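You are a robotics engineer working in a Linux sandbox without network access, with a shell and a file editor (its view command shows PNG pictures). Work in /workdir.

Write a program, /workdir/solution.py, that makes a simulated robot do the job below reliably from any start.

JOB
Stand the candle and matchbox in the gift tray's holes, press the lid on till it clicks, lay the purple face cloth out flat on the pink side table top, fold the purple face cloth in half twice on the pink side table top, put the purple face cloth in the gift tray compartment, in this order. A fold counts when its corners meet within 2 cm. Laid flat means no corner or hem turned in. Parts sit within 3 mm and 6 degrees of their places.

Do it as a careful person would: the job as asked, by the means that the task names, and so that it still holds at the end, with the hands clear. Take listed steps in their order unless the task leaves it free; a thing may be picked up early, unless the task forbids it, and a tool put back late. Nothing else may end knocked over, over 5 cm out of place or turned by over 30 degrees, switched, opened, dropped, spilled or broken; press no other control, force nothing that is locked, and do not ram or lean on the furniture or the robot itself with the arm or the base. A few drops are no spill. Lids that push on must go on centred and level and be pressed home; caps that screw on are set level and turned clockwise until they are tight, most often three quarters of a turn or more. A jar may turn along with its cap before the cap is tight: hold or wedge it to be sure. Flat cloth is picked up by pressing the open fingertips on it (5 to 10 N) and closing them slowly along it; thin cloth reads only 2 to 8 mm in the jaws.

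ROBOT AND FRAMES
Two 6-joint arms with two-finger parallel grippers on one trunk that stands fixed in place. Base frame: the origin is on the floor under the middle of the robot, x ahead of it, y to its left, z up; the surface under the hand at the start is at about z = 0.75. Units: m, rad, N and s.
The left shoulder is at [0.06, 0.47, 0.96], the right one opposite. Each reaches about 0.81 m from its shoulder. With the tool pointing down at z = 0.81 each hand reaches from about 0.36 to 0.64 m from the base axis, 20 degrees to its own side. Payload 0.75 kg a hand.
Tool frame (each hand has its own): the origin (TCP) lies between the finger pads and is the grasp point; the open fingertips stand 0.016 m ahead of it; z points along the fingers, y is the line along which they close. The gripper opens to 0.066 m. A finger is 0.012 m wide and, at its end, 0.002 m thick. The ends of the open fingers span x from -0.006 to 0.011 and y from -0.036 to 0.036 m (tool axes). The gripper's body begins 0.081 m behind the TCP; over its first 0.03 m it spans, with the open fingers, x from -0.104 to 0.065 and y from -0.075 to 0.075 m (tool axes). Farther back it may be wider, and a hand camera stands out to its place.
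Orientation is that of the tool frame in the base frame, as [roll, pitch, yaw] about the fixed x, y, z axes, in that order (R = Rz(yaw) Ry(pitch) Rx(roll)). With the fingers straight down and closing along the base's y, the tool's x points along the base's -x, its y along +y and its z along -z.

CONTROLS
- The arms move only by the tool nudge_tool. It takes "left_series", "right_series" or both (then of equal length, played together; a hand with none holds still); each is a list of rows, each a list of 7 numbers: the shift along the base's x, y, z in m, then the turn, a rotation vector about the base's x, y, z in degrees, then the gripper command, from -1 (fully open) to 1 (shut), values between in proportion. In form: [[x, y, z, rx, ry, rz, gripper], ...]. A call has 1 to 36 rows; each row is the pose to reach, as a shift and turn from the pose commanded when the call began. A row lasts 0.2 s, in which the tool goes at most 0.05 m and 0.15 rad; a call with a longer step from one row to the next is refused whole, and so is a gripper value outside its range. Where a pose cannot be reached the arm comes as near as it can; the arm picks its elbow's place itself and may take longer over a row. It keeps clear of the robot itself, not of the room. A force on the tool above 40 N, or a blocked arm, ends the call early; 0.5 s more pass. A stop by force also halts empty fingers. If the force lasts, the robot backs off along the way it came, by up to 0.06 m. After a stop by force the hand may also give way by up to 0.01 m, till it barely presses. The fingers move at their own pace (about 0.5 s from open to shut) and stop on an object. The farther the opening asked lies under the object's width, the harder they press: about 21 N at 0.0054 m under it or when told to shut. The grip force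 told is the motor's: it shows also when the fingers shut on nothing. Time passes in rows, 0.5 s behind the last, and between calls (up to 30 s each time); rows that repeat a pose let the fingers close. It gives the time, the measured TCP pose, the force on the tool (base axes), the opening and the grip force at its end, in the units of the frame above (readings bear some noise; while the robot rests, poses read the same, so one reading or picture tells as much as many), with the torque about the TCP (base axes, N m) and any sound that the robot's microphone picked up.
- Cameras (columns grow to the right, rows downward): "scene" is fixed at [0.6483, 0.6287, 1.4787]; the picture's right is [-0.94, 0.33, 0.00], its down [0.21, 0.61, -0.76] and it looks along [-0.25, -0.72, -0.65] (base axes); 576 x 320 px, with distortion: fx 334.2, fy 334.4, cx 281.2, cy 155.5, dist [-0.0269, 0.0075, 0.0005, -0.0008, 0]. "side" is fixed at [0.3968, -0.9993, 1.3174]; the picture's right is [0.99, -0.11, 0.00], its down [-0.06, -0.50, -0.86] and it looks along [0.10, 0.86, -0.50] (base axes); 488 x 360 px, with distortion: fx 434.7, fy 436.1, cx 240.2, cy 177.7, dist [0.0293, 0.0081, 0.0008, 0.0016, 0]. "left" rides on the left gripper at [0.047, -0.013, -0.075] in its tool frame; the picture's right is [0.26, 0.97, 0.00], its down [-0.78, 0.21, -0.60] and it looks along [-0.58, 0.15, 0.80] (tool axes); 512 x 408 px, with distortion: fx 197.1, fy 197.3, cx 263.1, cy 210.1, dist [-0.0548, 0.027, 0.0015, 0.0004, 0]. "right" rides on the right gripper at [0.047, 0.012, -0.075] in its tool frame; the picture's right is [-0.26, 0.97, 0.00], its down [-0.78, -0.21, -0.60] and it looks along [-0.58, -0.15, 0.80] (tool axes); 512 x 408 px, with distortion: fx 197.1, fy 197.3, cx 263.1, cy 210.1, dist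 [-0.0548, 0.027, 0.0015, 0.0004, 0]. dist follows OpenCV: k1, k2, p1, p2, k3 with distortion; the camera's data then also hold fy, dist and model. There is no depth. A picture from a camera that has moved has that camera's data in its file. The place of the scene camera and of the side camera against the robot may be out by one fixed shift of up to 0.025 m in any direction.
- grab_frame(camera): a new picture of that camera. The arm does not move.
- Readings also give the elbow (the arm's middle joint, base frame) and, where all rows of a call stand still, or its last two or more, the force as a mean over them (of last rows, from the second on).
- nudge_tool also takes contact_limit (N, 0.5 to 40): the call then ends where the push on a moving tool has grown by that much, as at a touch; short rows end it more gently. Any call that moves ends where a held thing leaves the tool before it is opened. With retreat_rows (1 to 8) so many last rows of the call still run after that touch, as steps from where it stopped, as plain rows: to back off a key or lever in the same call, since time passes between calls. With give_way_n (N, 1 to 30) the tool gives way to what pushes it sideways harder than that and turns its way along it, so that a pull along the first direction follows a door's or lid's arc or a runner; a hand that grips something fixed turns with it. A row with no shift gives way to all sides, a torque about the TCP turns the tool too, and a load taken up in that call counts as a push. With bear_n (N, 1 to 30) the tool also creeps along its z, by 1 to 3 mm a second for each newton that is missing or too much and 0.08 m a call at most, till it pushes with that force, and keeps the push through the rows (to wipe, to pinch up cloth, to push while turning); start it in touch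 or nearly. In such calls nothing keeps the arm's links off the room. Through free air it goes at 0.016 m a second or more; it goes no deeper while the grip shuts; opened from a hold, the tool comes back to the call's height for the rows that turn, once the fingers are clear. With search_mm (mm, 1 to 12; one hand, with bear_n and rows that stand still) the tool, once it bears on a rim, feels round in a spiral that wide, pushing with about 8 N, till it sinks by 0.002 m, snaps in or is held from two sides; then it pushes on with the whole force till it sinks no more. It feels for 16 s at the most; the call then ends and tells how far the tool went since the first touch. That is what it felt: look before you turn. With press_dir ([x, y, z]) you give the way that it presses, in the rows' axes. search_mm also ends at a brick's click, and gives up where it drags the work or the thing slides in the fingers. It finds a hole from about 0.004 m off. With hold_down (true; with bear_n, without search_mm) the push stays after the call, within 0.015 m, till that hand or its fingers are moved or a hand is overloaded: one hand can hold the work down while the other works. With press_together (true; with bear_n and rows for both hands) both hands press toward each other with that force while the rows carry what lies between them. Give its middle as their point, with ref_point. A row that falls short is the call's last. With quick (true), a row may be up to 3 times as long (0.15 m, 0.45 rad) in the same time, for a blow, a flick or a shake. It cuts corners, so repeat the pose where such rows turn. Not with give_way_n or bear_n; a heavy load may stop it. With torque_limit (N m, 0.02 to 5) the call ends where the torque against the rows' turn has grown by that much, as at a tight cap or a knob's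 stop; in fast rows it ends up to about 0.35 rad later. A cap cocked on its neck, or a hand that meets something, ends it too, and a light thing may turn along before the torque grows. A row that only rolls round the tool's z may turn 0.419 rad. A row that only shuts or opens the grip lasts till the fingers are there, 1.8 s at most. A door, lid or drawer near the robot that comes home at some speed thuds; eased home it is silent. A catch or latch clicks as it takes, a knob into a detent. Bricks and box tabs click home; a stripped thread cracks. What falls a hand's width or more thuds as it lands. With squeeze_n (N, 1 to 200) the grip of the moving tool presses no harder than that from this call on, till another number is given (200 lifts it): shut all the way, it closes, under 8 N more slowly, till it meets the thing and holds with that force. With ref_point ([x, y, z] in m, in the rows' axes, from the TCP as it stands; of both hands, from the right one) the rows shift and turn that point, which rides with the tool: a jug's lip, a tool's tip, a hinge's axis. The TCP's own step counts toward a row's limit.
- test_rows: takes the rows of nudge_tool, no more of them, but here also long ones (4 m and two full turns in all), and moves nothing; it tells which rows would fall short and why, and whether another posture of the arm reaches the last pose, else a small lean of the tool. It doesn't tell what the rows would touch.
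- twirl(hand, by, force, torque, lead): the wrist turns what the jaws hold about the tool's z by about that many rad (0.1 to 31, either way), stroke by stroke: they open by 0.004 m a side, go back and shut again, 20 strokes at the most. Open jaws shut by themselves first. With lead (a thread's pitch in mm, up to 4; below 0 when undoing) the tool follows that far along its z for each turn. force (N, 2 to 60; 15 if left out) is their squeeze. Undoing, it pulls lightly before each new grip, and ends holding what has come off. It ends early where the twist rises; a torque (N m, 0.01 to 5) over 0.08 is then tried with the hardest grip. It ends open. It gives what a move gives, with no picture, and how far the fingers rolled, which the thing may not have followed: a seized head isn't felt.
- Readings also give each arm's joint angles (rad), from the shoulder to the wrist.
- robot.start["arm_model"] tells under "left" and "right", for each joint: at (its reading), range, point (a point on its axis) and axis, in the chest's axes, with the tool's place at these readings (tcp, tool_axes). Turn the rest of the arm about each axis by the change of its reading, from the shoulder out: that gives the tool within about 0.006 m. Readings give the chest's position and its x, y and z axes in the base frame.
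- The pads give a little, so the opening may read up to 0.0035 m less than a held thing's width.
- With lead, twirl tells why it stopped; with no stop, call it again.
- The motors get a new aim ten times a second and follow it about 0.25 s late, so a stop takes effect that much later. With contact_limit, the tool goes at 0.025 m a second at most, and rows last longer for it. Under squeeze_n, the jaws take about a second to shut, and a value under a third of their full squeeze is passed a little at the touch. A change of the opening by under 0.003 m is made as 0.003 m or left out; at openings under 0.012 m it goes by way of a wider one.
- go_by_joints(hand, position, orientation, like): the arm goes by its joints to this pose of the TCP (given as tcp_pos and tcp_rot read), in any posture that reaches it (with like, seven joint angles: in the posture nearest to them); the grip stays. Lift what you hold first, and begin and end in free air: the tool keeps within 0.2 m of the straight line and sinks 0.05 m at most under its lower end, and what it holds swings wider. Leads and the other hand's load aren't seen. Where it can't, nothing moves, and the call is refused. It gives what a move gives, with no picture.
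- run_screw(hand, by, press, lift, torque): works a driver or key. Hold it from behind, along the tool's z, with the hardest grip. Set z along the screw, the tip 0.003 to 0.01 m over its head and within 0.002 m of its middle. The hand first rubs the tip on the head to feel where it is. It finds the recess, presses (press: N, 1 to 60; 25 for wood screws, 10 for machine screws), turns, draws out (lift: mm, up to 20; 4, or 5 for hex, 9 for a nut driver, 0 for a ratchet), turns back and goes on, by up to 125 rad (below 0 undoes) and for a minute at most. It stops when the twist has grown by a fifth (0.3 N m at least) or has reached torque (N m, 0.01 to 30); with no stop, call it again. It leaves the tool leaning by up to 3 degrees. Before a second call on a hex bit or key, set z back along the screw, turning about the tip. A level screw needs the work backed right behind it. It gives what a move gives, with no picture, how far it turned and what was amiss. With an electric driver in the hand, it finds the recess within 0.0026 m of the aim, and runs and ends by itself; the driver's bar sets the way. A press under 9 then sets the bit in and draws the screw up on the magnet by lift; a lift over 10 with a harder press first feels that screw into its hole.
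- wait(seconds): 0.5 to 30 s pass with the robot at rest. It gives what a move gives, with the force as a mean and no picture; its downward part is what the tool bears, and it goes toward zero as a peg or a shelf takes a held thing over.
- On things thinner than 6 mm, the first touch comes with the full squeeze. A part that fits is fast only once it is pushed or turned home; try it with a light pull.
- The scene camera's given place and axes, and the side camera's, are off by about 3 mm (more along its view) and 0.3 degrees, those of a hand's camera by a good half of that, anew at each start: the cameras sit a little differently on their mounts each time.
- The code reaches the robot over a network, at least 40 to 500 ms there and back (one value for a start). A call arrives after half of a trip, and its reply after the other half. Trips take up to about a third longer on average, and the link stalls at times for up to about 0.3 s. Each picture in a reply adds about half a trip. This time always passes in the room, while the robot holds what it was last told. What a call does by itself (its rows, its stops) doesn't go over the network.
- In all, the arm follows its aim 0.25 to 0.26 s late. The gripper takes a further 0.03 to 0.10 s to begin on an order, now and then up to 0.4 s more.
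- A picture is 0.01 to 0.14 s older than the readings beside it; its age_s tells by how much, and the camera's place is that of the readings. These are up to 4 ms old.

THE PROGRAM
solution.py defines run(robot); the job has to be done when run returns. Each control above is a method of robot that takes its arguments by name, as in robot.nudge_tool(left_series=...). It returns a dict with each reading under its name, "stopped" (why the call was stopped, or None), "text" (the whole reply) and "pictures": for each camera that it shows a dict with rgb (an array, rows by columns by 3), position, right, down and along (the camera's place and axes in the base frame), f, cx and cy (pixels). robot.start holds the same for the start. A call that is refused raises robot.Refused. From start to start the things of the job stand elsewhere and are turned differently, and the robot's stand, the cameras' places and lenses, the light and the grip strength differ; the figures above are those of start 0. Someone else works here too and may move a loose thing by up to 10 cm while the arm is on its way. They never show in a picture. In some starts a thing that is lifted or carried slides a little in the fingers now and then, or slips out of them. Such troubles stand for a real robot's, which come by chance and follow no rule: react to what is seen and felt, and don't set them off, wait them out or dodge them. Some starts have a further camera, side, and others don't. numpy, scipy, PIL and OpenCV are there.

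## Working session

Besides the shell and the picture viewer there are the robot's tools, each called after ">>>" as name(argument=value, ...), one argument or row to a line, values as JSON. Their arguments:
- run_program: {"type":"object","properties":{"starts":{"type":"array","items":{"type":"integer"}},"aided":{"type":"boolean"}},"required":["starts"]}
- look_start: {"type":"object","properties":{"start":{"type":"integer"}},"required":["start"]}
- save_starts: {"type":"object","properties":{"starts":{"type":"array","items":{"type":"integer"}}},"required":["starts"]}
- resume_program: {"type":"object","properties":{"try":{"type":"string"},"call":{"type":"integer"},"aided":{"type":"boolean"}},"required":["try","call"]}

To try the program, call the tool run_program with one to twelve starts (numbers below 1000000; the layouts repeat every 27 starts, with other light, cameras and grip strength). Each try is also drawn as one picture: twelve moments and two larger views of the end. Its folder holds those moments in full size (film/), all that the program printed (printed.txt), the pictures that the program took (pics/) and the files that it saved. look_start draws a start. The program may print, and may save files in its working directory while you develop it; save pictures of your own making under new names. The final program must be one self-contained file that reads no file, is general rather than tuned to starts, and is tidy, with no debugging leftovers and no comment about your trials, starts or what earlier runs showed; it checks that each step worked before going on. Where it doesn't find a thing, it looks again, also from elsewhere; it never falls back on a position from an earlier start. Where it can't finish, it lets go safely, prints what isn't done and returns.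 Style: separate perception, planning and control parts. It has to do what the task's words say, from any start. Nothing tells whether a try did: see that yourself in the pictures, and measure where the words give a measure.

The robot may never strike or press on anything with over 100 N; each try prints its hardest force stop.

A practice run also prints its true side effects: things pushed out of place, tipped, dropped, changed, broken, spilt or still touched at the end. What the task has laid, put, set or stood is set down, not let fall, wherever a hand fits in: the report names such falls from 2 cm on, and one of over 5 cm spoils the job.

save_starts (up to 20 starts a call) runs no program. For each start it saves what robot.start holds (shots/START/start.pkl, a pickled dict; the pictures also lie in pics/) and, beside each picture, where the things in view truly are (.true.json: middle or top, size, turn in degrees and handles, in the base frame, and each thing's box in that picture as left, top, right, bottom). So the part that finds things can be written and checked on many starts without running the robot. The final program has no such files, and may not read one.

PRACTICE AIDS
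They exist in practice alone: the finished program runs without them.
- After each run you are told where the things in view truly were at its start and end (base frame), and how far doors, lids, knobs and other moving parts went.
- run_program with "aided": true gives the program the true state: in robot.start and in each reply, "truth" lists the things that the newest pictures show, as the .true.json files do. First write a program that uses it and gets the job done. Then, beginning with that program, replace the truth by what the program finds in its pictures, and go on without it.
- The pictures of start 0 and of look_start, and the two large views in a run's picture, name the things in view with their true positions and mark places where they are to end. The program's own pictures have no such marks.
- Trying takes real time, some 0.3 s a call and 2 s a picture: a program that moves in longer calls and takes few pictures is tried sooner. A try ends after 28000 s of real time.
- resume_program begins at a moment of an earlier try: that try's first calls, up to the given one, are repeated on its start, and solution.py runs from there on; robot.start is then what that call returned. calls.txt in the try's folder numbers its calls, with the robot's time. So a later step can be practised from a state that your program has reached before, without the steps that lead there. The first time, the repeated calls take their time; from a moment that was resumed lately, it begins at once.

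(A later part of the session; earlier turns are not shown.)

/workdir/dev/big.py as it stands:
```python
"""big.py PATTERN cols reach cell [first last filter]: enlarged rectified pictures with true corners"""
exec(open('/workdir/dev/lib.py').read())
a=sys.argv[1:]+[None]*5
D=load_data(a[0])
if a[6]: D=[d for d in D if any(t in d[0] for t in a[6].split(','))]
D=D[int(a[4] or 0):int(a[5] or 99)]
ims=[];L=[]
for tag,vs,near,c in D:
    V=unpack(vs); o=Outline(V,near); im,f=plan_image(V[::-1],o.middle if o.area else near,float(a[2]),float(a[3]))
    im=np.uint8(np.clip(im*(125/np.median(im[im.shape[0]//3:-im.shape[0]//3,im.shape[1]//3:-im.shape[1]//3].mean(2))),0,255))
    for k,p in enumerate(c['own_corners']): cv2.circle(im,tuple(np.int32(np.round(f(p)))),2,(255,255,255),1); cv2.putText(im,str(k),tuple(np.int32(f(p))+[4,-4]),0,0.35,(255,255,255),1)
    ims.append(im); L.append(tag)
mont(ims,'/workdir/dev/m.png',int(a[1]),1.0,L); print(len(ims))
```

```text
start 21: the program ran to its end; ended at 428 s after 275 calls; force stops 0; side effects: none; picture: runs/017_start21/film.png
truly, at the start (base frame, m): lavender tin candle middle [0.667, -0.186, 0.776], turned 136.0 degrees; teal matchbox middle [0.421, -0.473, 0.768], turned -77.0 degrees; gold tin lid middle [0.574, -0.276, 0.758], turned 77.0 degrees; purple face cloth middle [0.618, -0.431, 0.772], its own corners [[0.62, -0.35, 0.755], [0.569, -0.438, 0.753], [0.639, -0.57, 0.753], [0.694, -0.356, 0.756]], 33% lying open; pink side table top top [0.533, -0.058, 0.75], turned -90.0 degrees; gift tray compartment top [0.412, -0.141, 0.755], turned -90.0 degrees; wooden gift tray middle [0.412, -0.18, 0.762], turned -90.0 degrees; toy frog middle [0.702, 0.053, 0.814], turned -104.0 degrees
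truly, at the end (base frame, m): lavender tin candle middle [0.667, -0.186, 0.776], turned 136.0 degrees; teal matchbox middle [0.421, -0.473, 0.768], turned -77.0 degrees; gold tin lid middle [0.574, -0.276, 0.758], turned 77.0 degrees; purple face cloth middle [0.497, 0.081, 0.762], its own corners [[0.555, 0.009, 0.761], [0.555, 0.005, 0.769], [0.558, 0.025, 0.773], [0.552, 0.006, 0.753]], 27% lying open; pink side table top top [0.533, -0.058, 0.75], turned -90.0 degrees; gift tray compartment top [0.412, -0.141, 0.755], turned -90.0 degrees; wooden gift tray middle [0.412, -0.18, 0.762], turned -90.0 degrees; toy frog middle [0.702, 0.053, 0.814], turned -104.0 degrees; toy mouse middle [0.708, 0.104, 0.803], turned -104.0 degrees; toy crab middle [0.698, 0.176, 0.797], turned -98.0 degrees; toy pig middle [0.761, 0.099, 0.847], turned -104.0 degrees; toy chick middle [0.762, 0.148, 0.847], turned -104.0 degrees; toy owl middle [0.762, 0.051, 0.846], turned -104.0 degrees; toy duck middle [0.71, 0.138, 0.792], turned -98.0 degrees; toy lamb middle [0.698, 0.212, 0.796], turned -98.0 degrees; toy bear middle [0.761, 0.199, 0.848], turned -104.0 degrees
truly, parts that move: pink table drawer slides from 0 (shut) to 210 (open) mm: 0 at the start, 0 to 0 on the way, 0 at the end; clear craft case lid turns from 0 (shut) to 170 (open) degrees: -0 at the start, -0 to -0 on the way, -0 at the end; upper organiser drawer slides from 0 (shut) to 62 (open) mm: 0 at the start, 0 to 0 on the way, 0 at the end; tweezers leaf turns from 6 (shut) to 0 (open) degrees: -0 at the start, -0 to -0 on the way, -0 at the end; bright pink case lid turns from 0 (shut) to 170 (open) degrees: 0 at the start, 0 to 0 on the way, 0 at the end; pale pink case lid turns from 0 (shut) to 170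 (open) degrees: 0 at the start, 0 to 0 on the way, 0 at the end
  File "solution.py", line 1593, in run
    _main(spy)
    ~~~~~^^^^^
  File "solution.py", line 1549, in run
    cw.PACK = ('edge', 'centre')[START // 2 % 2]; note('PACK', cw.PACK, cw.pack(order(cw, o.box())))
                                                                        ~~~~~~~^^^^^^^^^^^^^^^^^^^^
  File "solution.py", line 1414, in pack
    self.hover([pinch])
    ~~~~~~~~~~^^^^^^^^^
  File "solution.py", line 1142, in hover
    hands.gap.update({pinch.side: pinch.gap for pinch in pinches})
                      ^^^^^^^^^^
AttributeError: 'NoneType' object has no attribute 'side'

calls 275 real 810

start 22: the program ran to its end; ended at 503 s after 302 calls; force stops 0; side effects: none; picture: runs/017_start22/film.png
truly, at the start (base frame, m): lavender tin candle middle [0.574, -0.143, 0.776], turned -25.0 degrees; teal matchbox middle [0.619, -0.243, 0.768], turned 100.0 degrees; gold tin lid middle [0.396, -0.371, 0.758], turned -178.0 degrees; purple face cloth middle [0.537, -0.473, 0.771], its own corners [[0.537, -0.395, 0.753], [0.484, -0.482, 0.753], [0.572, -0.611, 0.753], [0.607, -0.388, 0.754]], 33% lying open; pink side table top top [0.533, -0.058, 0.75], turned -90.0 degrees; gift tray compartment top [0.412, -0.141, 0.755], turned -90.0 degrees; wooden gift tray middle [0.412, -0.18, 0.762], turned -90.0 degrees; toy frog middle [0.702, 0.053, 0.814], turned -104.0 degrees; toy mouse middle [0.708, 0.104, 0.803], turned -104.0 degrees; toy crab middle [0.698, 0.176, 0.797], turned -98.0 degrees; toy duck middle [0.71, 0.138, 0.792], turned -98.0 degrees; toy owl middle [0.762, 0.051, 0.846], turned -104.0 degrees
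truly, at the end (base frame, m): lavender tin candle middle [0.574, -0.143, 0.776], turned -25.0 degrees; teal matchbox middle [0.619, -0.243, 0.768], turned 100.0 degrees; gold tin lid middle [0.396, -0.371, 0.758], turned -178.0 degrees; purple face cloth middle [0.414, -0.15, 0.773], its own corners [[0.453, -0.231, 0.759], [0.449, -0.207, 0.775], [0.428, -0.23, 0.769], [0.44, -0.23, 0.763]], 23% lying open; pink side table top top [0.533, -0.058, 0.75], turned -90.0 degrees; gift tray compartment top [0.412, -0.141, 0.755], turned -90.0 degrees; small film bag middle [0.494, 0.506, 0.752]; pink glass bead middle [0.444, 0.567, 0.757], turned -50.0 degrees; snow globe middle [0.67, 0.475, 0.894], turned -90.0 degrees; steel tweezers middle [0.318, 0.592, 0.754], turned 1.0 degrees; tweezers leaf middle [0.305, 0.6, 0.755], turned to -0.0 degrees (shut 6.0, open 0.0); wooden gift tray middle [0.412, -0.18, 0.762], turned -90.0 degrees; yellow glass bead middle [0.475, 0.609, 0.756], turned -70.0 degrees; boxed eraser middle [0.656, 0.356, 0.782], turned -94.0 degrees; clear craft case lid middle [0.681, 0.341, 0.82], turned to -0.0 degrees (shut 0.0, open 170.0); candle tin middle [0.337, 0.639, 0.763], turned -90.0 degrees
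truly, parts that move: clear craft case lid turns from 0 (shut) to 170 (open) degrees: -0 at the start, -0 to -0 on the way, -0 at the end; tweezers leaf turns from 6 (shut) to 0 (open) degrees: -0 at the start, -0 to -0 on the way, -0 at the end; upper organiser drawer slides from 0 (shut) to 62 (open) mm: 0 at the start, 0 to 0 on the way, 0 at the end; bright pink case lid turns from 0 (shut) to 170 (open) degrees: 0 at the start, 0 to 0 on the way, 0 at the end; pale pink case lid turns from 0 (shut) to 170 (open) degrees: 0 at the start, 0 to 0 on the way, 0 at the end; lower organiser drawer slides from 0 (shut) to 62 (open) mm: 0 at the start, 0 to 0 on the way, 0 at the end; pink table drawer slides from 0 (shut) to 210 (open) mm: 0 at the start, 0 to 0 on the way, 0 at the end
calls 302 real 950

start 24: the program ran to its end; ended at 576 s after 373 calls; force stops 0; side effects: none; picture: runs/017_start24/film.png
truly, at the start (base frame, m): lavender tin candle middle [0.663, -0.263, 0.776], turned -5.0 degrees; teal matchbox middle [0.351, -0.375, 0.768], turned -17.0 degrees; gold tin lid middle [0.609, -0.164, 0.758], turned 172.0 degrees; purple face cloth middle [0.567, -0.481, 0.773], its own corners [[0.568, -0.404, 0.756], [0.523, -0.492, 0.753], [0.6, -0.618, 0.753], [0.642, -0.401, 0.754]], 32% lying open; pink side table top top [0.533, -0.058, 0.75], turned -90.0 degrees; gift tray compartment top [0.412, -0.141, 0.755], turned -90.0 degrees; wooden gift tray middle [0.412, -0.18, 0.762], turned -90.0 degrees; toy frog middle [0.702, 0.053, 0.814], turned -104.0 degrees
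truly, at the end (base frame, m): lavender tin candle middle [0.663, -0.263, 0.776], turned -5.0 degrees; teal matchbox middle [0.351, -0.375, 0.768], turned -17.0 degrees; gold tin lid middle [0.609, -0.164, 0.758], turned 172.0 degrees; purple face cloth middle [0.494, 0.09, 0.763], its own corners [[0.545, 0.015, 0.764], [0.549, 0.012, 0.76], [0.558, 0.034, 0.77], [0.554, 0.022, 0.768]], 27% lying open; pink side table top top [0.533, -0.058, 0.75], turned -90.0 degrees; gift tray compartment top [0.412, -0.141, 0.755], turned -90.0 degrees; wooden gift tray middle [0.412, -0.18, 0.762], turned -90.0 degrees; toy frog middle [0.702, 0.053, 0.814], turned -104.0 degrees; toy mouse middle [0.708, 0.104, 0.803], turned -104.0 degrees; toy crab middle [0.698, 0.176, 0.797], turned -98.0 degrees; toy lamb middle [0.698, 0.212, 0.796], turned -98.0 degrees; toy duck middle [0.71, 0.138, 0.792], turned -98.0 degrees; toy pig middle [0.761, 0.099, 0.847], turned -104.0 degrees; toy chick middle [0.762, 0.148, 0.847], turned -104.0 degrees; pink bauble middle [0.655, 0.28, 0.785], turned -90.0 degrees; toy bear middle [0.761, 0.199, 0.848], turned -104.0 degrees
truly, parts that move: clear craft case lid turns from 0 (shut) to 170 (open) degrees: -0 at the start, -0 to -0 on the way, -0 at the end; upper organiser drawer slides from 0 (shut) to 62 (open) mm: 0 at the start, 0 to 0 on the way, 0 at the end; tweezers leaf turns from 6 (shut) to 0 (open) degrees: -0 at the start, -0 to -0 on the way, -0 at the end; bright pink case lid turns from 0 (shut) to 170 (open) degrees: 0 at the start, 0 to 0 on the way, 0 at the end; pale pink case lid turns from 0 (shut) to 170 (open) degrees: 0 at the start, 0 to 0 on the way, 0 at the end; pink table drawer slides from 0 (shut) to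 210 (open) mm: 0 at the start, 0 to 0 on the way, 0 at the end
  File "solution.py", line 1593, in run
    _main(spy)
    ~~~~~^^^^^
  File "solution.py", line 1549, in run
    cw.PACK = ('edge', 'centre')[START // 2 % 2]; note('PACK', cw.PACK, cw.pack(order(cw, o.box())))
                                                                        ~~~~~~~^^^^^^^^^^^^^^^^^^^^
  File "solution.py", line 1414, in pack
    self.hover([pinch])
    ~~~~~~~~~~^^^^^^^^^
  File "solution.py", line 1142, in hover
    hands.gap.update({pinch.side: pinch.gap for pinch in pinches})
                      ^^^^^^^^^^
AttributeError: 'NoneType' object has no attribute 'side'

calls 373 real 1097

start 25: the program ran to its end; ended at 500 s after 296 calls; force stops 0; side effects: none; picture: runs/017_start25/film.png
truly, at the start (base frame, m): lavender tin candle middle [0.597, -0.189, 0.776], turned 120.0 degrees; teal matchbox middle [0.394, -0.396, 0.768], turned -158.0 degrees; gold tin lid middle [0.629, -0.289, 0.758], turned 66.0 degrees; purple face cloth middle [0.594, -0.48, 0.772], its own corners [[0.576, -0.415, 0.757], [0.543, -0.512, 0.753], [0.676, -0.607, 0.753], [0.612, -0.379, 0.754]], 34% lying open; pink side table top top [0.533, -0.058, 0.75], turned -90.0 degrees; gift tray compartment top [0.412, -0.141, 0.755], turned -90.0 degrees; wooden gift tray middle [0.412, -0.18, 0.762], turned -90.0 degrees; toy frog middle [0.702, 0.053, 0.814], turned -104.0 degrees; toy mouse middle [0.708, 0.104, 0.803], turned -104.0 degrees; toy crab middle [0.698, 0.176, 0.797], turned -98.0 degrees; toy duck middle [0.71, 0.138, 0.792], turned -98.0 degrees; toy owl middle [0.762, 0.051, 0.846], turned -104.0 degrees; toy pig middle [0.761, 0.099, 0.847],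 turned -104.0 degrees; toy lamb middle [0.698, 0.212, 0.796], turned -98.0 degrees; clear display stand middle [0.734, 0.126, 0.783], turned -90.0 degrees
truly, at the end (base frame, m): lavender tin candle middle [0.597, -0.189, 0.776], turned 120.0 degrees; teal matchbox middle [0.394, -0.396, 0.768], turned -158.0 degrees; gold tin lid middle [0.629, -0.289, 0.758], turned 66.0 degrees; purple face cloth middle [0.511, 0.062, 0.762], its own corners [[0.577, 0.011, 0.772], [0.573, -0.009, 0.753], [0.57, -0.009, 0.762], [0.566, -0.011, 0.767]], 27% lying open; pink side table top top [0.533, -0.058, 0.75], turned -90.0 degrees; gift tray compartment top [0.412, -0.141, 0.755], turned -90.0 degrees; wooden gift tray middle [0.412, -0.18, 0.762], turned -90.0 degrees; toy frog middle [0.702, 0.053, 0.814], turned -104.0 degrees; toy mouse middle [0.708, 0.104, 0.803], turned -104.0 degrees; toy crab middle [0.698, 0.176, 0.797], turned -98.0 degrees; toy duck middle [0.71, 0.138, 0.792], turned -98.0 degrees; toy pig middle [0.761, 0.099, 0.847], turned -104.0 degrees; toy lamb middle [0.698, 0.212, 0.796], turned -98.0 degrees; toy chick middle [0.762, 0.148, 0.847], turned -104.0 degrees; toy owl middle [0.762, 0.051, 0.846], turned -104.0 degrees; pink bauble middle [0.655, 0.28, 0.785], turned -90.0 degrees
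truly, parts that move: clear craft case lid turns from 0 (shut) to 170 (open) degrees: -0 at the start, -0 to -0 on the way, -0 at the end; upper organiser drawer slides from 0 (shut) to 62 (open) mm: 0 at the start, 0 to 0 on the way, 0 at the end; tweezers leaf turns from 6 (shut) to 0 (open) degrees: -0 at the start, -0 to -0 on the way, -0 at the end; bright pink case lid turns from 0 (shut) to 170 (open) degrees: 0 at the start, 0 to 0 on the way, 0 at the end; pink table drawer slides from 0 (shut) to 210 (open) mm: 0 at the start, 0 to 0 on the way, 0 at the end; pale pink case lid turns from 0 (shut) to 170 (open) degrees: 0 at the start, 0 to 0 on the way, 0 at the end
  File "solution.py", line 1593, in run
    _main(spy)
    ~~~~~^^^^^
  File "solution.py", line 1549, in run
    cw.PACK = ('edge', 'centre')[START // 2 % 2]; note('PACK', cw.PACK, cw.pack(order(cw, o.box())))
                                                                        ~~~~~~~^^^^^^^^^^^^^^^^^^^^
  File "solution.py", line 1414, in pack
    self.hover([pinch])
    ~~~~~~~~~~^^^^^^^^^
  File "solution.py", line 1142, in hover
    hands.gap.update({pinch.side: pinch.gap for pinch in pinches})
                      ^^^^^^^^^^
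AttributeError: 'NoneType' object has no attribute 'side'

calls 296 real 927

start 8: the program ran to its end; ended at 361 s after 231 calls; force stops 0; side effects: none; picture: runs/017_start8/film.png
truly, at the start (base frame, m): lavender tin candle middle [0.396, -0.38, 0.776], turned -14.0 degrees; teal matchbox middle [0.302, -0.418, 0.768], turned 175.0 degrees; gold tin lid middle [0.561, -0.233, 0.758], turned -83.0 degrees; purple face cloth middle [0.542, -0.493, 0.773], its own corners [[0.547, -0.416, 0.753], [0.497, -0.501, 0.753], [0.57, -0.63, 0.753], [0.622, -0.419, 0.755]], 32% lying open; pink side table top top [0.483, -0.058, 0.75], turned -90.0 degrees; gift tray compartment top [0.362, -0.141, 0.755], turned -90.0 degrees; wooden gift tray middle [0.362, -0.18, 0.762], turned -90.0 degrees; toy frog middle [0.652, 0.053, 0.814], turned -104.0 degrees; toy mouse middle [0.658, 0.104, 0.803], turned -104.0 degrees; toy duck middle [0.66, 0.138, 0.792], turned -98.0 degrees; toy owl middle [0.712, 0.051, 0.846], turned -104.0 degrees; toy crab middle [0.648, 0.176, 0.797], turned -98.0 degrees; toy pig middle [0.711, 0.099, 0.847], turned -104.0 degrees; clear display stand middle [0.684, 0.126, 0.783], turned -90.0 degrees; toy lamb middle [0.648, 0.212, 0.796], turned -98.0 degrees; toy chick middle [0.712, 0.148, 0.847], turned -104.0 degrees
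truly, at the end (base frame, m): lavender tin candle middle [0.396, -0.38, 0.776], turned -14.0 degrees; teal matchbox middle [0.302, -0.418, 0.768], turned 175.0 degrees; gold tin lid middle [0.561, -0.233, 0.758], turned -83.0 degrees; purple face cloth middle [0.46, 0.07, 0.762], its own corners [[0.509, -0.001, 0.763], [0.518, -0.006, 0.764], [0.521, 0.015, 0.779], [0.521, -0.002, 0.753]], 27% lying open; pink side table top top [0.483, -0.058, 0.75], turned -90.0 degrees; gift tray compartment top [0.362, -0.141, 0.755], turned -90.0 degrees; wooden gift tray middle [0.362, -0.18, 0.762], turned -90.0 degrees; toy frog middle [0.652, 0.053, 0.814], turned -104.0 degrees; toy mouse middle [0.658, 0.104, 0.803], turned -104.0 degrees; toy pig middle [0.711, 0.099, 0.847], turned -104.0 degrees; toy crab middle [0.648, 0.176, 0.797], turned -98.0 degrees; toy chick middle [0.712, 0.148, 0.847], turned -104.0 degrees; toy owl middle [0.712, 0.051, 0.846], turned -104.0 degrees; toy duck middle [0.66, 0.138, 0.792], turned -98.0 degrees; toy lamb middle [0.648, 0.212, 0.796], turned -98.0 degrees; toy bear middle [0.711, 0.199, 0.848], turned -104.0 degrees
truly, parts that move: clear craft case lid turns from 0 (shut) to 170 (open) degrees: -0 at the start, -0 to -0 on the way, -0 at the end; bright pink case lid turns from 0 (shut) to 170 (open) degrees: 0 at the start, 0 to 0 on the way, 0 at the end; pale pink case lid turns from 0 (shut) to 170 (open) degrees: 0 at the start, 0 to 0 on the way, 0 at the end; upper organiser drawer slides from 0 (shut) to 62 (open) mm: 0 at the start, 0 to 0 on the way, 0 at the end; pink table drawer slides from 0 (shut) to 210 (open) mm: 0 at the start, 0 to 0 on the way, 0 at the end; tweezers leaf turns from 6 (shut) to 0 (open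) degrees: -0 at the start, -0 to -0 on the way, -0 at the end
  File "solution.py", line 1593, in run
    _main(spy)
    ~~~~~^^^^^
  File "solution.py", line 1549, in run
    cw.PACK = ('edge', 'centre')[START // 2 % 2]; note('PACK', cw.PACK, cw.pack(order(cw, o.box())))
                                                                        ~~~~~~~^^^^^^^^^^^^^^^^^^^^
  File "solution.py", line 1414, in pack
    self.hover([pinch])
    ~~~~~~~~~~^^^^^^^^^
  File "solution.py", line 1142, in hover
    hands.gap.update({pinch.side: pinch.gap for pinch in pinches})
                      ^^^^^^^^^^
AttributeError: 'NoneType' object has no attribute 'side'

calls 231 real 635
```

```bash
cd /workdir; for d in runs/017_start*; do echo "== $d"; grep -E '^(FLAT|FOLD1|FOLD2|PACK)' $d/trace.txt | sed -E 's/\[ *([-0-9. ]+)\]$/[\1]/; s/  +/ /g' | awk '/^FLAT/{printf "F%s(%s) ",$2,$3; next} {print}' | cut -c1-130; done
```

```text
== runs/017_start0
F47(1.0) FOLD1 69 (0.036, 0.011, 4, 0.018) err [ 3 2 12] [-4 0 15]
F92(1.0) FOLD1 116 (0.028, 0.011, 4, 0.018) err [11 2 16] [6 -4 17]
F138(1.0) FOLD1 160 (0.036, 0.018, 4, 0.018) err [ 6 3 15] [-3 -2 18]
F184(1.0) FOLD1 206 (0.036, 0.011, 0, 0.014) err [ 2 0 15] [-4 1 18]
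F229(1.0) FOLD1 247 (0.028, 0.011, 0, 0.014) err [-2 2 22] [0 -2 16]
== runs/017_start13
F83(1.0) FOLD1 107 (0.028, 0.011, 4, 0.018) err [ 6 6 10] [-6 6 20]
F130(1.0) FOLD1 152 (0.036, 0.018, 4, 0.018) err [11 0 16] [-2 -4 19]
F175(1.0) FOLD1 194 (0.036, 0.011, 0, 0.014) err [19 2 11] [14 0 20]
F217(1.0) FOLD1 237 (0.028, 0.011, 0, 0.014) err [28 1 11] [19 3 21]
F282(1.0) FOLD1 300 (0.036, 0.018, 0, 0.014) err [-6 -3 21] [-3 -2 22]
== runs/017_start15
F68(1.0) FOLD1 88 (0.036, 0.011, 0, 0.014) err [ 3 4 16] [-5 3 17]
F110(1.0) FOLD1 130 (0.028, 0.011, 0, 0.014) err [ 7 6 16] [0 6 20]
F154(1.0) FOLD1 174 (0.036, 0.018, 0, 0.014) err [ 4 4 11] [-10 4 19]
F218(1.0) FOLD1 238 (0.036, 0.011, 4, 0.018) err [-5 2 10] [7 5 15]
F261(1.0) FOLD1 283 (0.028, 0.011, 4, 0.018) err [-5 0 12] [0 0 16]
PACK centre True
== runs/017_start17
F240(0.96) FOLD1 260 (0.036, 0.018, 0, 0.014) err [12 4 10] [0 -5 21]
F284(1.0) FOLD1 306 (0.036, 0.011, 4, 0.018) err [21 12 9] [-7 -2 21]
F329(1.0) FOLD1 351 (0.028, 0.011, 4, 0.018) err [17 13 3] [-3 -5 26]
== runs/017_start21
F46(1.0) FOLD1 66 (0.036, 0.011, 0, 0.014) err [ 3 0 15] [1 1 16]
F87(1.0) FOLD1 107 (0.028, 0.011, 0, 0.014) err [ 2 2 17] [0 3 17]
F131(1.0) FOLD1 151 (0.036, 0.018, 0, 0.014) err [ 0 -3 15] [2 -2 18]
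F173(1.0) FOLD1 195 (0.036, 0.011, 4, 0.018) err [-2 2 19] [-3 1 16]
F219(1.0) FOLD1 239 (0.028, 0.011, 4, 0.018) err [-2 1 22] [-1 -2 20]
== runs/017_start22
F70(1.0) FOLD1 88 (0.028, 0.011, 0, 0.014) err [-3 0 20] [7 0 17]
F112(1.0) FOLD1 132 (0.036, 0.018, 0, 0.014) err [ 1 2 19] [-1 7 16]
F155(1.0) FOLD1 179 (0.036, 0.011, 4, 0.018) err [ 3 4 19] [1 6 15]
F202(1.0) FOLD1 222 (0.028, 0.011, 4, 0.018) err [ 7 1 17] [11 3 19]
F245(1.0) FOLD1 267 (0.036, 0.018, 4, 0.018) err [-5 2 18] [0 3 19]
PACK centre True
== runs/017_start24
F161(1.0) FOLD1 182 (0.036, 0.011, 4, 0.018) err [-4 2 18] [-5 0 9]
F206(1.0) FOLD1 227 (0.028, 0.011, 4, 0.018) err [ 6 -1 19] [1 -1 11]
F250(1.0) FOLD1 272 (0.036, 0.018, 4, 0.018) err [-2 -3 16] [-1 -3 15]
F295(1.0) FOLD1 314 (0.036, 0.011, 0, 0.014) err [-10 -2 19] [-6 0 17]
F337(1.0) FOLD1 356 (0.028, 0.011, 0, 0.014) err [-8 2 20] [1 -2 18]
== runs/017_start25
F73(0.99) FOLD1 94 (0.028, 0.011, 4, 0.018) err [ 3 2 13] [1 -4 22]
F117(1.0) FOLD1 138 (0.036, 0.018, 4, 0.018) err [ 6 3 14] [-7 1 20]
F160(1.0) FOLD1 180 (0.036, 0.011, 0, 0.014) err [ 3 -1 13] [0 -1 21]
F203(1.0) FOLD1 222 (0.028, 0.011, 0, 0.014) err [13 4 16] [1 1 22]
F245(1.0) FOLD1 262 (0.036, 0.018, 0, 0.014) err [-3 -1 17] [-6 -1 20]
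== runs/017_start5
F47(1.0) FOLD1 67 (0.036, 0.018, 0, 0.014) err [-6 -8 11] [5 -5 15]
F89(0.98) FOLD1 111 (0.036, 0.011, 4, 0.018) err [ 1 -2 9] [1 0 16]
F135(1.0) FOLD1 157 (0.028, 0.011, 4, 0.018) err [ 1 2 12] [7 0 15]
F179(1.0) FOLD1 201 (0.036, 0.018, 4, 0.018) err [ 2 2 18] [-1 7 13]
F223(1.0) FOLD1 241 (0.036, 0.011, 0, 0.014) err [-3 -3 17] [0 2 15]
== runs/017_start6
F47(1.0) FOLD1 68 (0.036, 0.011, 4, 0.018) err [ 2 1 17] [0 0 16]
F91(1.0) FOLD1 113 (0.028, 0.011, 4, 0.018) err [ 1 1 17] [-9 -2 11]
F136(1.0) FOLD1 157 (0.036, 0.018, 4, 0.018) err [ 0 1 17] [2 2 15]
F180(1.0) FOLD1 200 (0.036, 0.011, 0, 0.014) err [ 3 -1 17] [2 4 16]
F223(1.0) FOLD1 241 (0.028, 0.011, 0, 0.014) err [-3 -1 20] [0 2 17]
PACK centre True
== runs/017_start8
F46(1.0) FOLD1 68 (0.036, 0.018, 4, 0.018) err [-43 15 21] [-43 15 16]
F90(1.0) FOLD1 110 (0.036, 0.011, 0, 0.014) err [-50 -2 16] [-33 0 16]
F132(0.99) FOLD1 failed (0.028, 0.011, 0, 0.014)
F146(1.0) FOLD1 168 (0.036, 0.018, 0, 0.014) err [16 0 15] [7 -8 21]
F190(1.0) FOLD1 212 (0.036, 0.011, 4, 0.018) err [-14 0 20] [-4 -11 22]
== runs/017_start9
F46(1.0) FOLD1 66 (0.036, 0.011, 0, 0.014) err [ 4 -3 14] [1 1 15]
F90(1.0) FOLD1 110 (0.028, 0.011, 0, 0.014) err [10 4 13] [-3 1 18]
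F132(0.99) FOLD1 152 (0.036, 0.018, 0, 0.014) err [ 6 -4 11] [-1 -2 19]
F175(1.0) FOLD1 197 (0.036, 0.011, 4, 0.018) err [ 6 -4 14] [-2 -2 18]
F220(1.0) FOLD1 240 (0.028, 0.011, 4, 0.018) err [-3 3 25] [-5 0 21]
```

```bash
cd /workdir; for d in runs/017_start*; do echo "== $d"; grep -E '^STAGE (rub0|rub1|rubbed|f2|lifted|over|down|packed)|^AGAIN2' $d/trace.txt | sed -E 's/ tips.*//; s/  +/ /g; s/\[ /[/g; s/STAGE //; s/corners //' | cut -c1-130; done
```

```text
== runs/017_start0
AGAIN2 -0.007032388969523169
f2 [292 44 14] [291 42 3] [298 64 25] [294 44 23]
== runs/017_start13
rub0 [275 35 21] [282 38 3] [290 307 12] [289 303 20]
rub1 [275 34 20] [282 38 3] [302 306 11] [301 301 21]
rub0 [279 33 12] [285 35 3] [303 308 8] [299 305 22]
rub1 [284 23 12] [290 26 3] [306 300 8] [302 297 21]
rubbed [282 23 15] [288 26 3] [306 300 8] [302 297 21]
AGAIN2 -0.010202444352159374
f2 [282 26 12] [287 28 3] [297 49 20] [290 28 13]
== runs/017_start15
rub0 [279 33 12] [285 33 6] [278 306 14] [281 302 20]
rub1 [279 32 12] [285 33 6] [291 303 14] [294 299 21]
rub0 [279 33 12] [286 34 6] [292 306 10] [294 303 16]
rub1 [285 25 12] [291 26 6] [293 302 10] [295 299 17]
rubbed [285 24 11] [291 25 5] [293 302 10] [295 299 17]
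AGAIN2 -0.011027468022486457
f2 [285 30 9] [291 30 3] [292 37 20] [288 23 14]
lifted [278 56 7] [285 61 3] [281 52 32] [279 48 13]
over [201 -144 65] [211 -140 62] [196 -142 96] [201 -147 72]
down [195 -154 16] [205 -149 12] [191 -149 48] [195 -156 22]
packed [188 -188 13] [199 -184 8] [195 -177 24] [188 -194 18]
== runs/017_start17
rub0 [334 66 3] [315 54 6] [318 330 3] [319 324 21]
rub1 [334 66 3] [314 54 6] [331 328 3] [331 321 22]
rub0 [335 65 5] [314 54 6] [331 328 3] [329 324 24]
rub1 [340 56 5] [318 45 5] [334 321 3] [332 318 24]
rubbed [337 56 3] [316 45 5] [334 321 3] [331 318 24]
AGAIN2 -0.009035301745019984
f2 [344 64 3] [323 53 5] [343 93 27] [339 64 13]
== runs/017_start21
rub0 [271 44 22] [273 42 3] [283 317 5] [283 314 18]
rub1 [271 44 22] [273 41 3] [295 314 5] [295 312 18]
rub0 [275 43 12] [274 40 3] [295 315 6] [293 314 19]
rub1 [279 33 12] [277 30 3] [298 307 6] [297 306 19]
rubbed [275 33 20] [274 30 3] [299 306 6] [297 305 19]
AGAIN2 -0.012314575884566317
f2 [281 43 11] [278 40 3] [284 59 23] [281 39 19]
== runs/017_start22
AGAIN2 -0.0028022830348129473
f2 [257 55 11] [261 54 6] [263 78 24] [256 58 22]
lifted [259 89 20] [260 95 7] [256 94 51] [252 82 32]
over [198 -144 86] [202 -144 74] [182 -128 111] [185 -148 98]
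down [194 -148 38] [198 -149 28] [179 -130 61] [183 -149 46]
packed [165 -182 13] [178 -183 9] [173 -159 25] [153 -182 19]
== runs/017_start24
AGAIN2 -0.010192995003944445
f2 [274 50 14] [278 47 10] [287 68 20] [283 57 18]
== runs/017_start25
rub0 [289 43 17] [293 44 3] [300 314 11] [295 310 21]
rub1 [288 41 16] [293 42 3] [310 309 12] [305 305 22]
rub0 [290 41 12] [294 41 3] [310 311 8] [303 310 20]
rub1 [296 35 13] [299 34 3] [310 310 8] [303 308 21]
rubbed [295 35 17] [298 35 3] [310 310 8] [303 308 21]
AGAIN2 -0.008793703411238168
f2 [298 35 12] [301 35 3] [304 55 22] [294 33 17]
== runs/017_start5
rub0 [284 45 17] [288 48 9] [301 315 9] [303 317 16]
rub1 [282 43 17] [287 46 9] [312 312 9] [314 313 16]
rub0 [284 44 17] [288 46 9] [311 314 8] [313 315 16]
rub1 [289 38 17] [293 40 9] [312 312 8] [314 313 16]
rubbed [287 37 19] [291 39 10] [312 312 8] [314 313 15]
AGAIN2 -0.011524165938047953
f2 [287 31 12] [290 33 7] [291 47 23] [292 32 17]
== runs/017_start6
AGAIN2 -0.003674330224591817
f2 [275 44 15] [276 44 9] [283 70 21] [279 53 18]
lifted [270 70 8] [272 75 3] [276 83 36] [271 77 16]
over [216 -133 50] [222 -129 47] [207 -132 102] [213 -136 70]
down [208 -164 19] [220 -134 8] [201 -142 55] [205 -155 32]
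packed [196 -192 8] [218 -134 8] [202 -176 31] [193 -191 14]
== runs/017_start8
AGAIN2 -0.007709119072364163
f2 [283 37 13] [295 36 3] [295 53 29] [292 32 14]
== runs/017_start9
rub0 [269 41 26] [272 37 3] [289 307 7] [285 306 20]
rub1 [269 40 26] [272 37 3] [302 305 7] [297 304 20]
rub0 [276 39 16] [273 36 3] [300 307 8] [295 309 20]
rub1 [281 30 16] [277 27 3] [302 302 8] [298 304 20]
rubbed [277 30 20] [275 27 3] [302 302 8] [298 304 20]
AGAIN2 -0.005872687792541041
f2 [284 31 11] [281 29 3] [287 49 23] [281 27 19]
```

```bash
cd /workdir; python3 dev/big.py '017*' 5 0.11 0.0008 0 99 f2,packed
```

```text
15
```

View /workdir/dev/m.png

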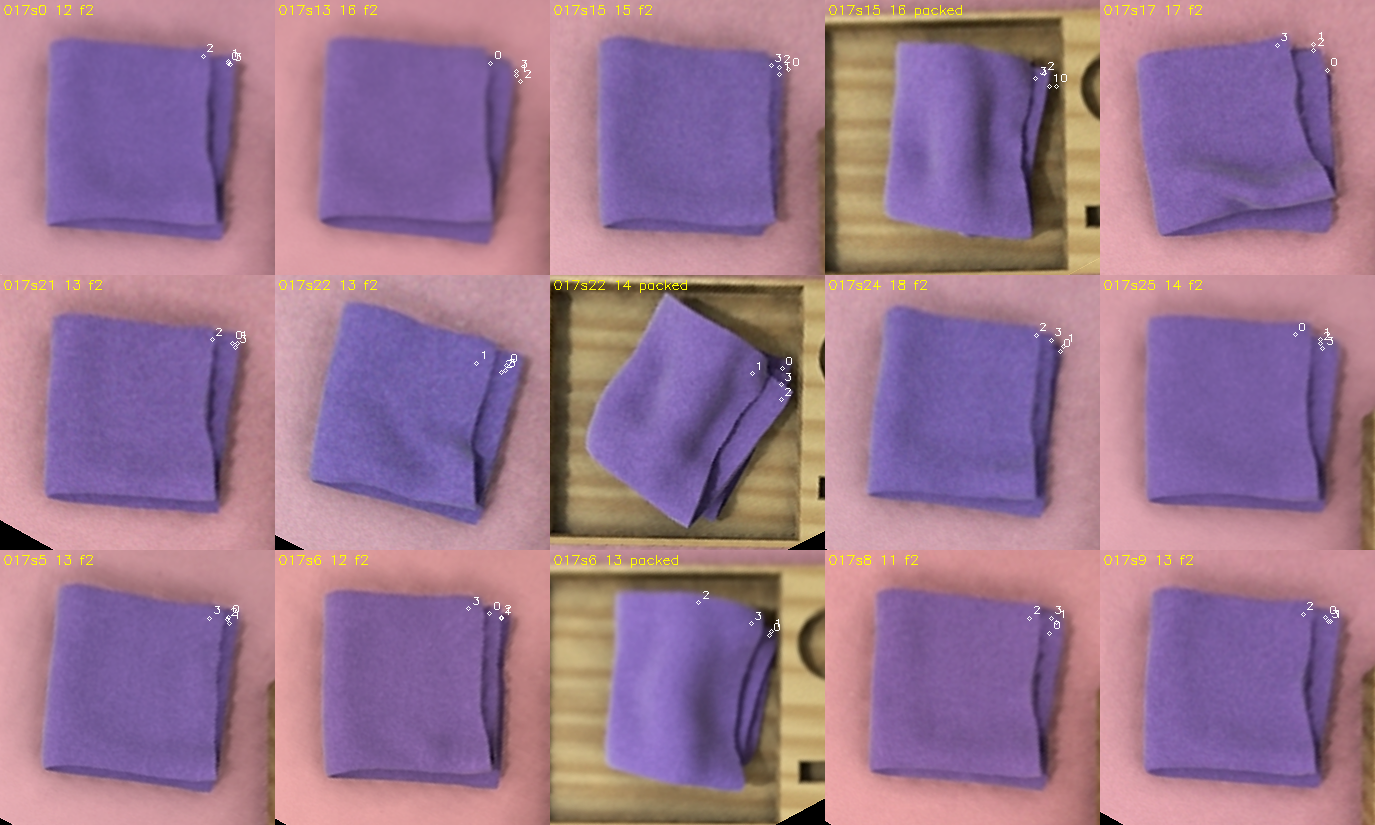

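```bash
cd /workdir; grep -E '^STAGE (low|lifted|over|down)' runs/017_start{15,22,6}/trace.txt | tail -12 | sed -E 's/  +/ /g; s/\[ /[/g; s/.*STAGE //' | cut -c1-170; for s in 0 5 9 21 25 13; do grep -E '^STAGE low' runs/017_start$s/trace.txt | tail -1 | sed -E 's/  +/ /g; s/\[ /[/g; s/.*STAGE //'; done; grep -E '^(SURVEY|BOX)' runs/017_start17/trace.txt | head -24 | cut -c1-100 | sed -E 's/  +/ /g' | paste - - ; grep -E '^(FLAT|OFFSETS|AGAIN|TOUCH|STAGE)' runs/017_start8/trace.txt | sed -n 5,24p | sed -E 's/  +/ /g; s/\[ /[/g' | cut -c1-170
```

```text
lifted corners [259 89 20] [260 95 7] [256 94 51] [252 82 32] tips [100 -170 195] [215 130 53] [61.9 15.5] 
over corners [198 -144 86] [202 -144 74] [182 -128 111] [185 -148 98] tips [99 -170 195] [140 -102 85] [61.9 14.8] 
down corners [194 -148 38] [198 -149 28] [179 -130 61] [183 -149 46] tips [99 -170 194] [139 -103 33] [61.9 14.8] 
low corners [180 63 20] [272 50 10] [296 321 10] [211 325 18] tips [183 71 17] [213 317 16] [5.3 4. ] [184 72 212 316]
low corners [210 54 15] [293 48 9] [296 317 11] [217 315 20] tips [210 60 18] [219 307 16] [5.4 3.7] [211 61 220 308]
low corners [203 64 20] [291 53 10] [296 324 10] [209 328 19] tips [206 78 19] [210 315 18] [4. 4.2] [205 80 212 313]
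low corners [205 59 13] [294 58 14] [284 329 12] [199 327 15] tips [205 68 14] [203 315 13] [4.2 5.6] [204 68 205 314]
low corners [244 53 9] [274 49 12] [294 316 11] [267 320 14] tips [246 61 13] [270 308 13] [4. 4.] [248 62 271 308]
low corners [273 47 18] [275 48 10] [267 110 53] [276 100 48] tips [99 -171 194] [210 97 22] [62.4 7.8] [209 96]
lifted corners [270 70 8] [272 75 3] [276 83 36] [271 77 16] tips [99 -170 194] [213 119 52] [62.4 14.9] 
over corners [216 -133 50] [222 -129 47] [207 -132 102] [213 -136 70] tips [98 -170 194] [142 -99 87] [62.4 14.3] 
down corners [208 -164 19] [220 -134 8] [201 -142 55] [205 -155 32] tips [98 -170 194] [140 -103 34] [62.4 14.1] 
low corners [291 42 19] [292 40 3] [286 106 43] [290 102 50] tips [101 -169 201] [223 93 21] [62.1 8.1] [224 91]
low corners [287 38 18] [292 40 10] [275 133 32] [288 123 43] tips [99 -171 202] [230 95 22] [62.1 8.6] [230 96]
low corners [278 31 18] [276 29 3] [281 101 43] [277 104 50] tips [98 -171 203] [216 87 25] [61.7 7.7] [216 85]
low corners [275 37 18] [273 34 3] [276 110 36] [278 108 44] tips [98 -171 202] [215 95 24] [61.5 7.6] [216 95]
low corners [297 36 16] [300 36 3] [290 114 42] [286 111 47] tips [99 -172 203] [232 87 20] [61.8 7.4] [234 86]
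low corners [281 30 15] [287 33 3] [284 107 43] [281 105 50] tips [99 -172 201] [226 96 22] [62. 7.2] [225 95]
SURVEY survey 1 0.31 0.811 [ 261. -379. 242. -479. 350. -576. 301. -366.]	BOX [257. 95. 155. 157.] 20.9
SURVEY survey 2 0.49 0.803 [223. 141. 71. 154. 126. 204. 301. 233.]	BOX [126. 220. 201. 249.] 36.1
SURVEY survey 2 0.76 0.775 [ 67. 299. 257. 259. 410. 156. 313. 394.]	BOX [231. 222. 273. 284.] 41.5
SURVEY survey 2 0.86 0.784 [226. 75. 110. 6. 68. 272. 339. 304.]	BOX [280. 189. 281. 296.] 22.6
SURVEY survey 2 0.87 0.783 [231. 98. 120. 9. 48. 275. 316. 340.]	BOX [281. 188. 285. 294.] 19.0
SURVEY survey 2 0.81 0.79 [229. 71. 108. 25. 58. 297. 304. 325.]	BOX [278. 188. 278. 254.] 16.2
SURVEY survey 2 0.42 0.788 [106. 141. 287. 61. 111. 183. 112. 247.]	BOX [141. 242. 234. 138.] 23.4
SURVEY survey 1 0.53 0.776 [151. 278. 375. 142. 111. 214. 151. 385.]	BOX [217. 273. 292. 86.] 25.7
SURVEY survey 2 0.92 0.782 [103. 368. 35. 103. 302. 45. 243. 241.]	BOX [282. 282. 258. 243.] 42.4
SURVEY survey 1 0.52 0.791 [ 30. 79. 84. 213. 269. 359. 269. 207.]	BOX [332. 118. 232. 227.] 48.4
SURVEY survey 2 0.96 0.76 [317. 75. 50. 64. 35. 338. 307. 337.]	BOX [272. 263. 265. 278.] 7.4
SURVEY f1 (0.036, 0.018, 0, 0.014) 2 0.6 0.771 [318. 66. 275. 71. 250. 332. 306. 337.]	SURVEY survey 2 1.0 0.762 [302. 60. 31. 65. 37. 341. 309. 326.]
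TOUCH right [4. 5.] 6 -2
TOUCH left [-2. -0.] 5 -3
OFFSETS [-86. 29. -82. -22.]
AGAIN [array([4., 14.]), array([-7., 3.])]
STAGE low corners [214 51 18] [296 29 3] [290 295 8] [206 277 16] tips [215 61 18] [206 276 17] [3.9 3.8] [215 61 209 277]
TOUCH right [3. -0.] 7 0
TOUCH left [4. -2.] 8 0
FLAT 90 1.0 [-2. -1. -4. 1. -3. -0. -2. -0.]
TOUCH right [3. 1.] 6 -1
TOUCH left [-0. -0.] 5 -2
OFFSETS [-90. 15. -79. -30.]
AGAIN [array([-6., 1.]), None]
STAGE low corners [206 60 13] [297 50 3] [286 312 8] [209 285 13] tips [207 64 15] [210 286 15] [4.8 3.9] [206 62 211 287]
TOUCH right [2. 4.] 7 0
TOUCH left [-1. -0.] 4 0
FLAT 132 0.99 [-3. 0. -5. 5. -4. -2. -2. -1.]
TOUCH right [2. -1.] 6 -1
TOUCH left [3. -2.] 6 -1
FLAT 146 1.0 [-1. 1. -7. 4. -5. -2. -2. -2.]
TOUCH right [2. 2.] 6 -1
```

```bash
cd /workdir; python3 dev/big.py '017_start8' 5 0.17 0.0013 0 99 f1; cp dev/m.png dev/m2.png; python3 dev/big.py '017_start13' 5 0.17 0.0013 0 99 f1; python3 -c "
import cv2,numpy as np
a=cv2.imread('dev/m2.png');b=cv2.imread('dev/m.png');W=max(a.shape[1],b.shape[1])
p=lambda x:cv2.copyMakeBorder(x,0,0,0,W-x.shape[1],0)
cv2.imwrite('dev/m.png',np.r_[p(a),p(b)])"; sed -n '/^FLAT 46/,/^FOLD1 68/p' runs/017_start8/trace.txt | grep '^  #' | sed -E 's/  +/ /g; s/ F\[[^]]*\]//g' | cut -c1-230 | sed -n 9,20p
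```

```text
4
5
 #55 t96.9 l n13 [127.8 -10.8 25.7] g1.00 -> [0.4044, 0.232, 0.829] w0.0038 22.8 | r n13 [126.7 -0.4 33.6] g1.00 -> [0.4046, 0.0108, 0.8297] w0.0039 22.7 
 #56 grab_frame {'camera': 'right'}
 #57 grab_frame {'camera': 'left'}
 #58 t99.1 l n4 [ 27.8 1.4 -47.9] g1.00 -> [0.4304, 0.2329, 0.7814] w0.0038 22.5 | r n4 [ 26.3 4.9 -57.5] g1.00 -> [0.4309, 0.017, 0.7765] w0.0039 23.0 
 #59 t100.0 r n1 [8.3 6. 8.1] g1.00 -> [0.4366, 0.0211, 0.7797] w0.0039 23.1 
 #60 grab_frame {'camera': 'scene'}
 #61 t102.1 l n6 [0. 0. 0.] g1.00 -> [0.4315, 0.2329, 0.7791] w0.0039 22.7 | r n6 [0. 0. 0.] g1.00 -> [0.4385, 0.023, 0.7724] w0.0039 23.3 {'bear_n': 4, 'press_dir': [0, 0, -1]} 
 #62 t103.4 l n4 [37.2 -0.2 0. ] g-0.88 -> [0.4583, 0.2311, 0.7749] w0.0462 0.0 | r n4 [37.2 -0.2 0. ] g-0.88 -> [0.4524, 0.0275, 0.7741] w0.0468 0.1 {'bear_n': 4, 'press_dir': [0, 0, -1]} right hand out of reach, approached as fa
 #63 t104.4 l n1 [0. 0. 0.] g-0.88 -> [0.4589, 0.2317, 0.7748] w0.0621 0.1 | r n1 [0. 0. 0.] g-0.88 -> [0.4554, 0.0268, 0.7754] w0.0615 0.0 
 #64 t105.8 l n4 [ 3.9 -1.8 78.5] g-0.88 -> [0.4622, 0.2333, 0.8377] w0.0622 0.0 | r n4 [ 0.3 -0.7 64.7] g-0.88 -> [0.4554, 0.0173, 0.8034] w0.0618 0.1 right hand out of reach, approached as far as the arm can: row 4 (row 4: joint
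 #65 t109.5 l n15 [-36.8 -96.7 233.2] g-1.00 -> [0.4353, 0.135, 1.0822] w0.066 0.1 | r n15 [-127.9 -230.4 169. ] g-0.88 -> [0.3338, -0.2057, 0.9917] w0.0618 0.0 
 #66 grab_frame {'camera': 'left'}
```

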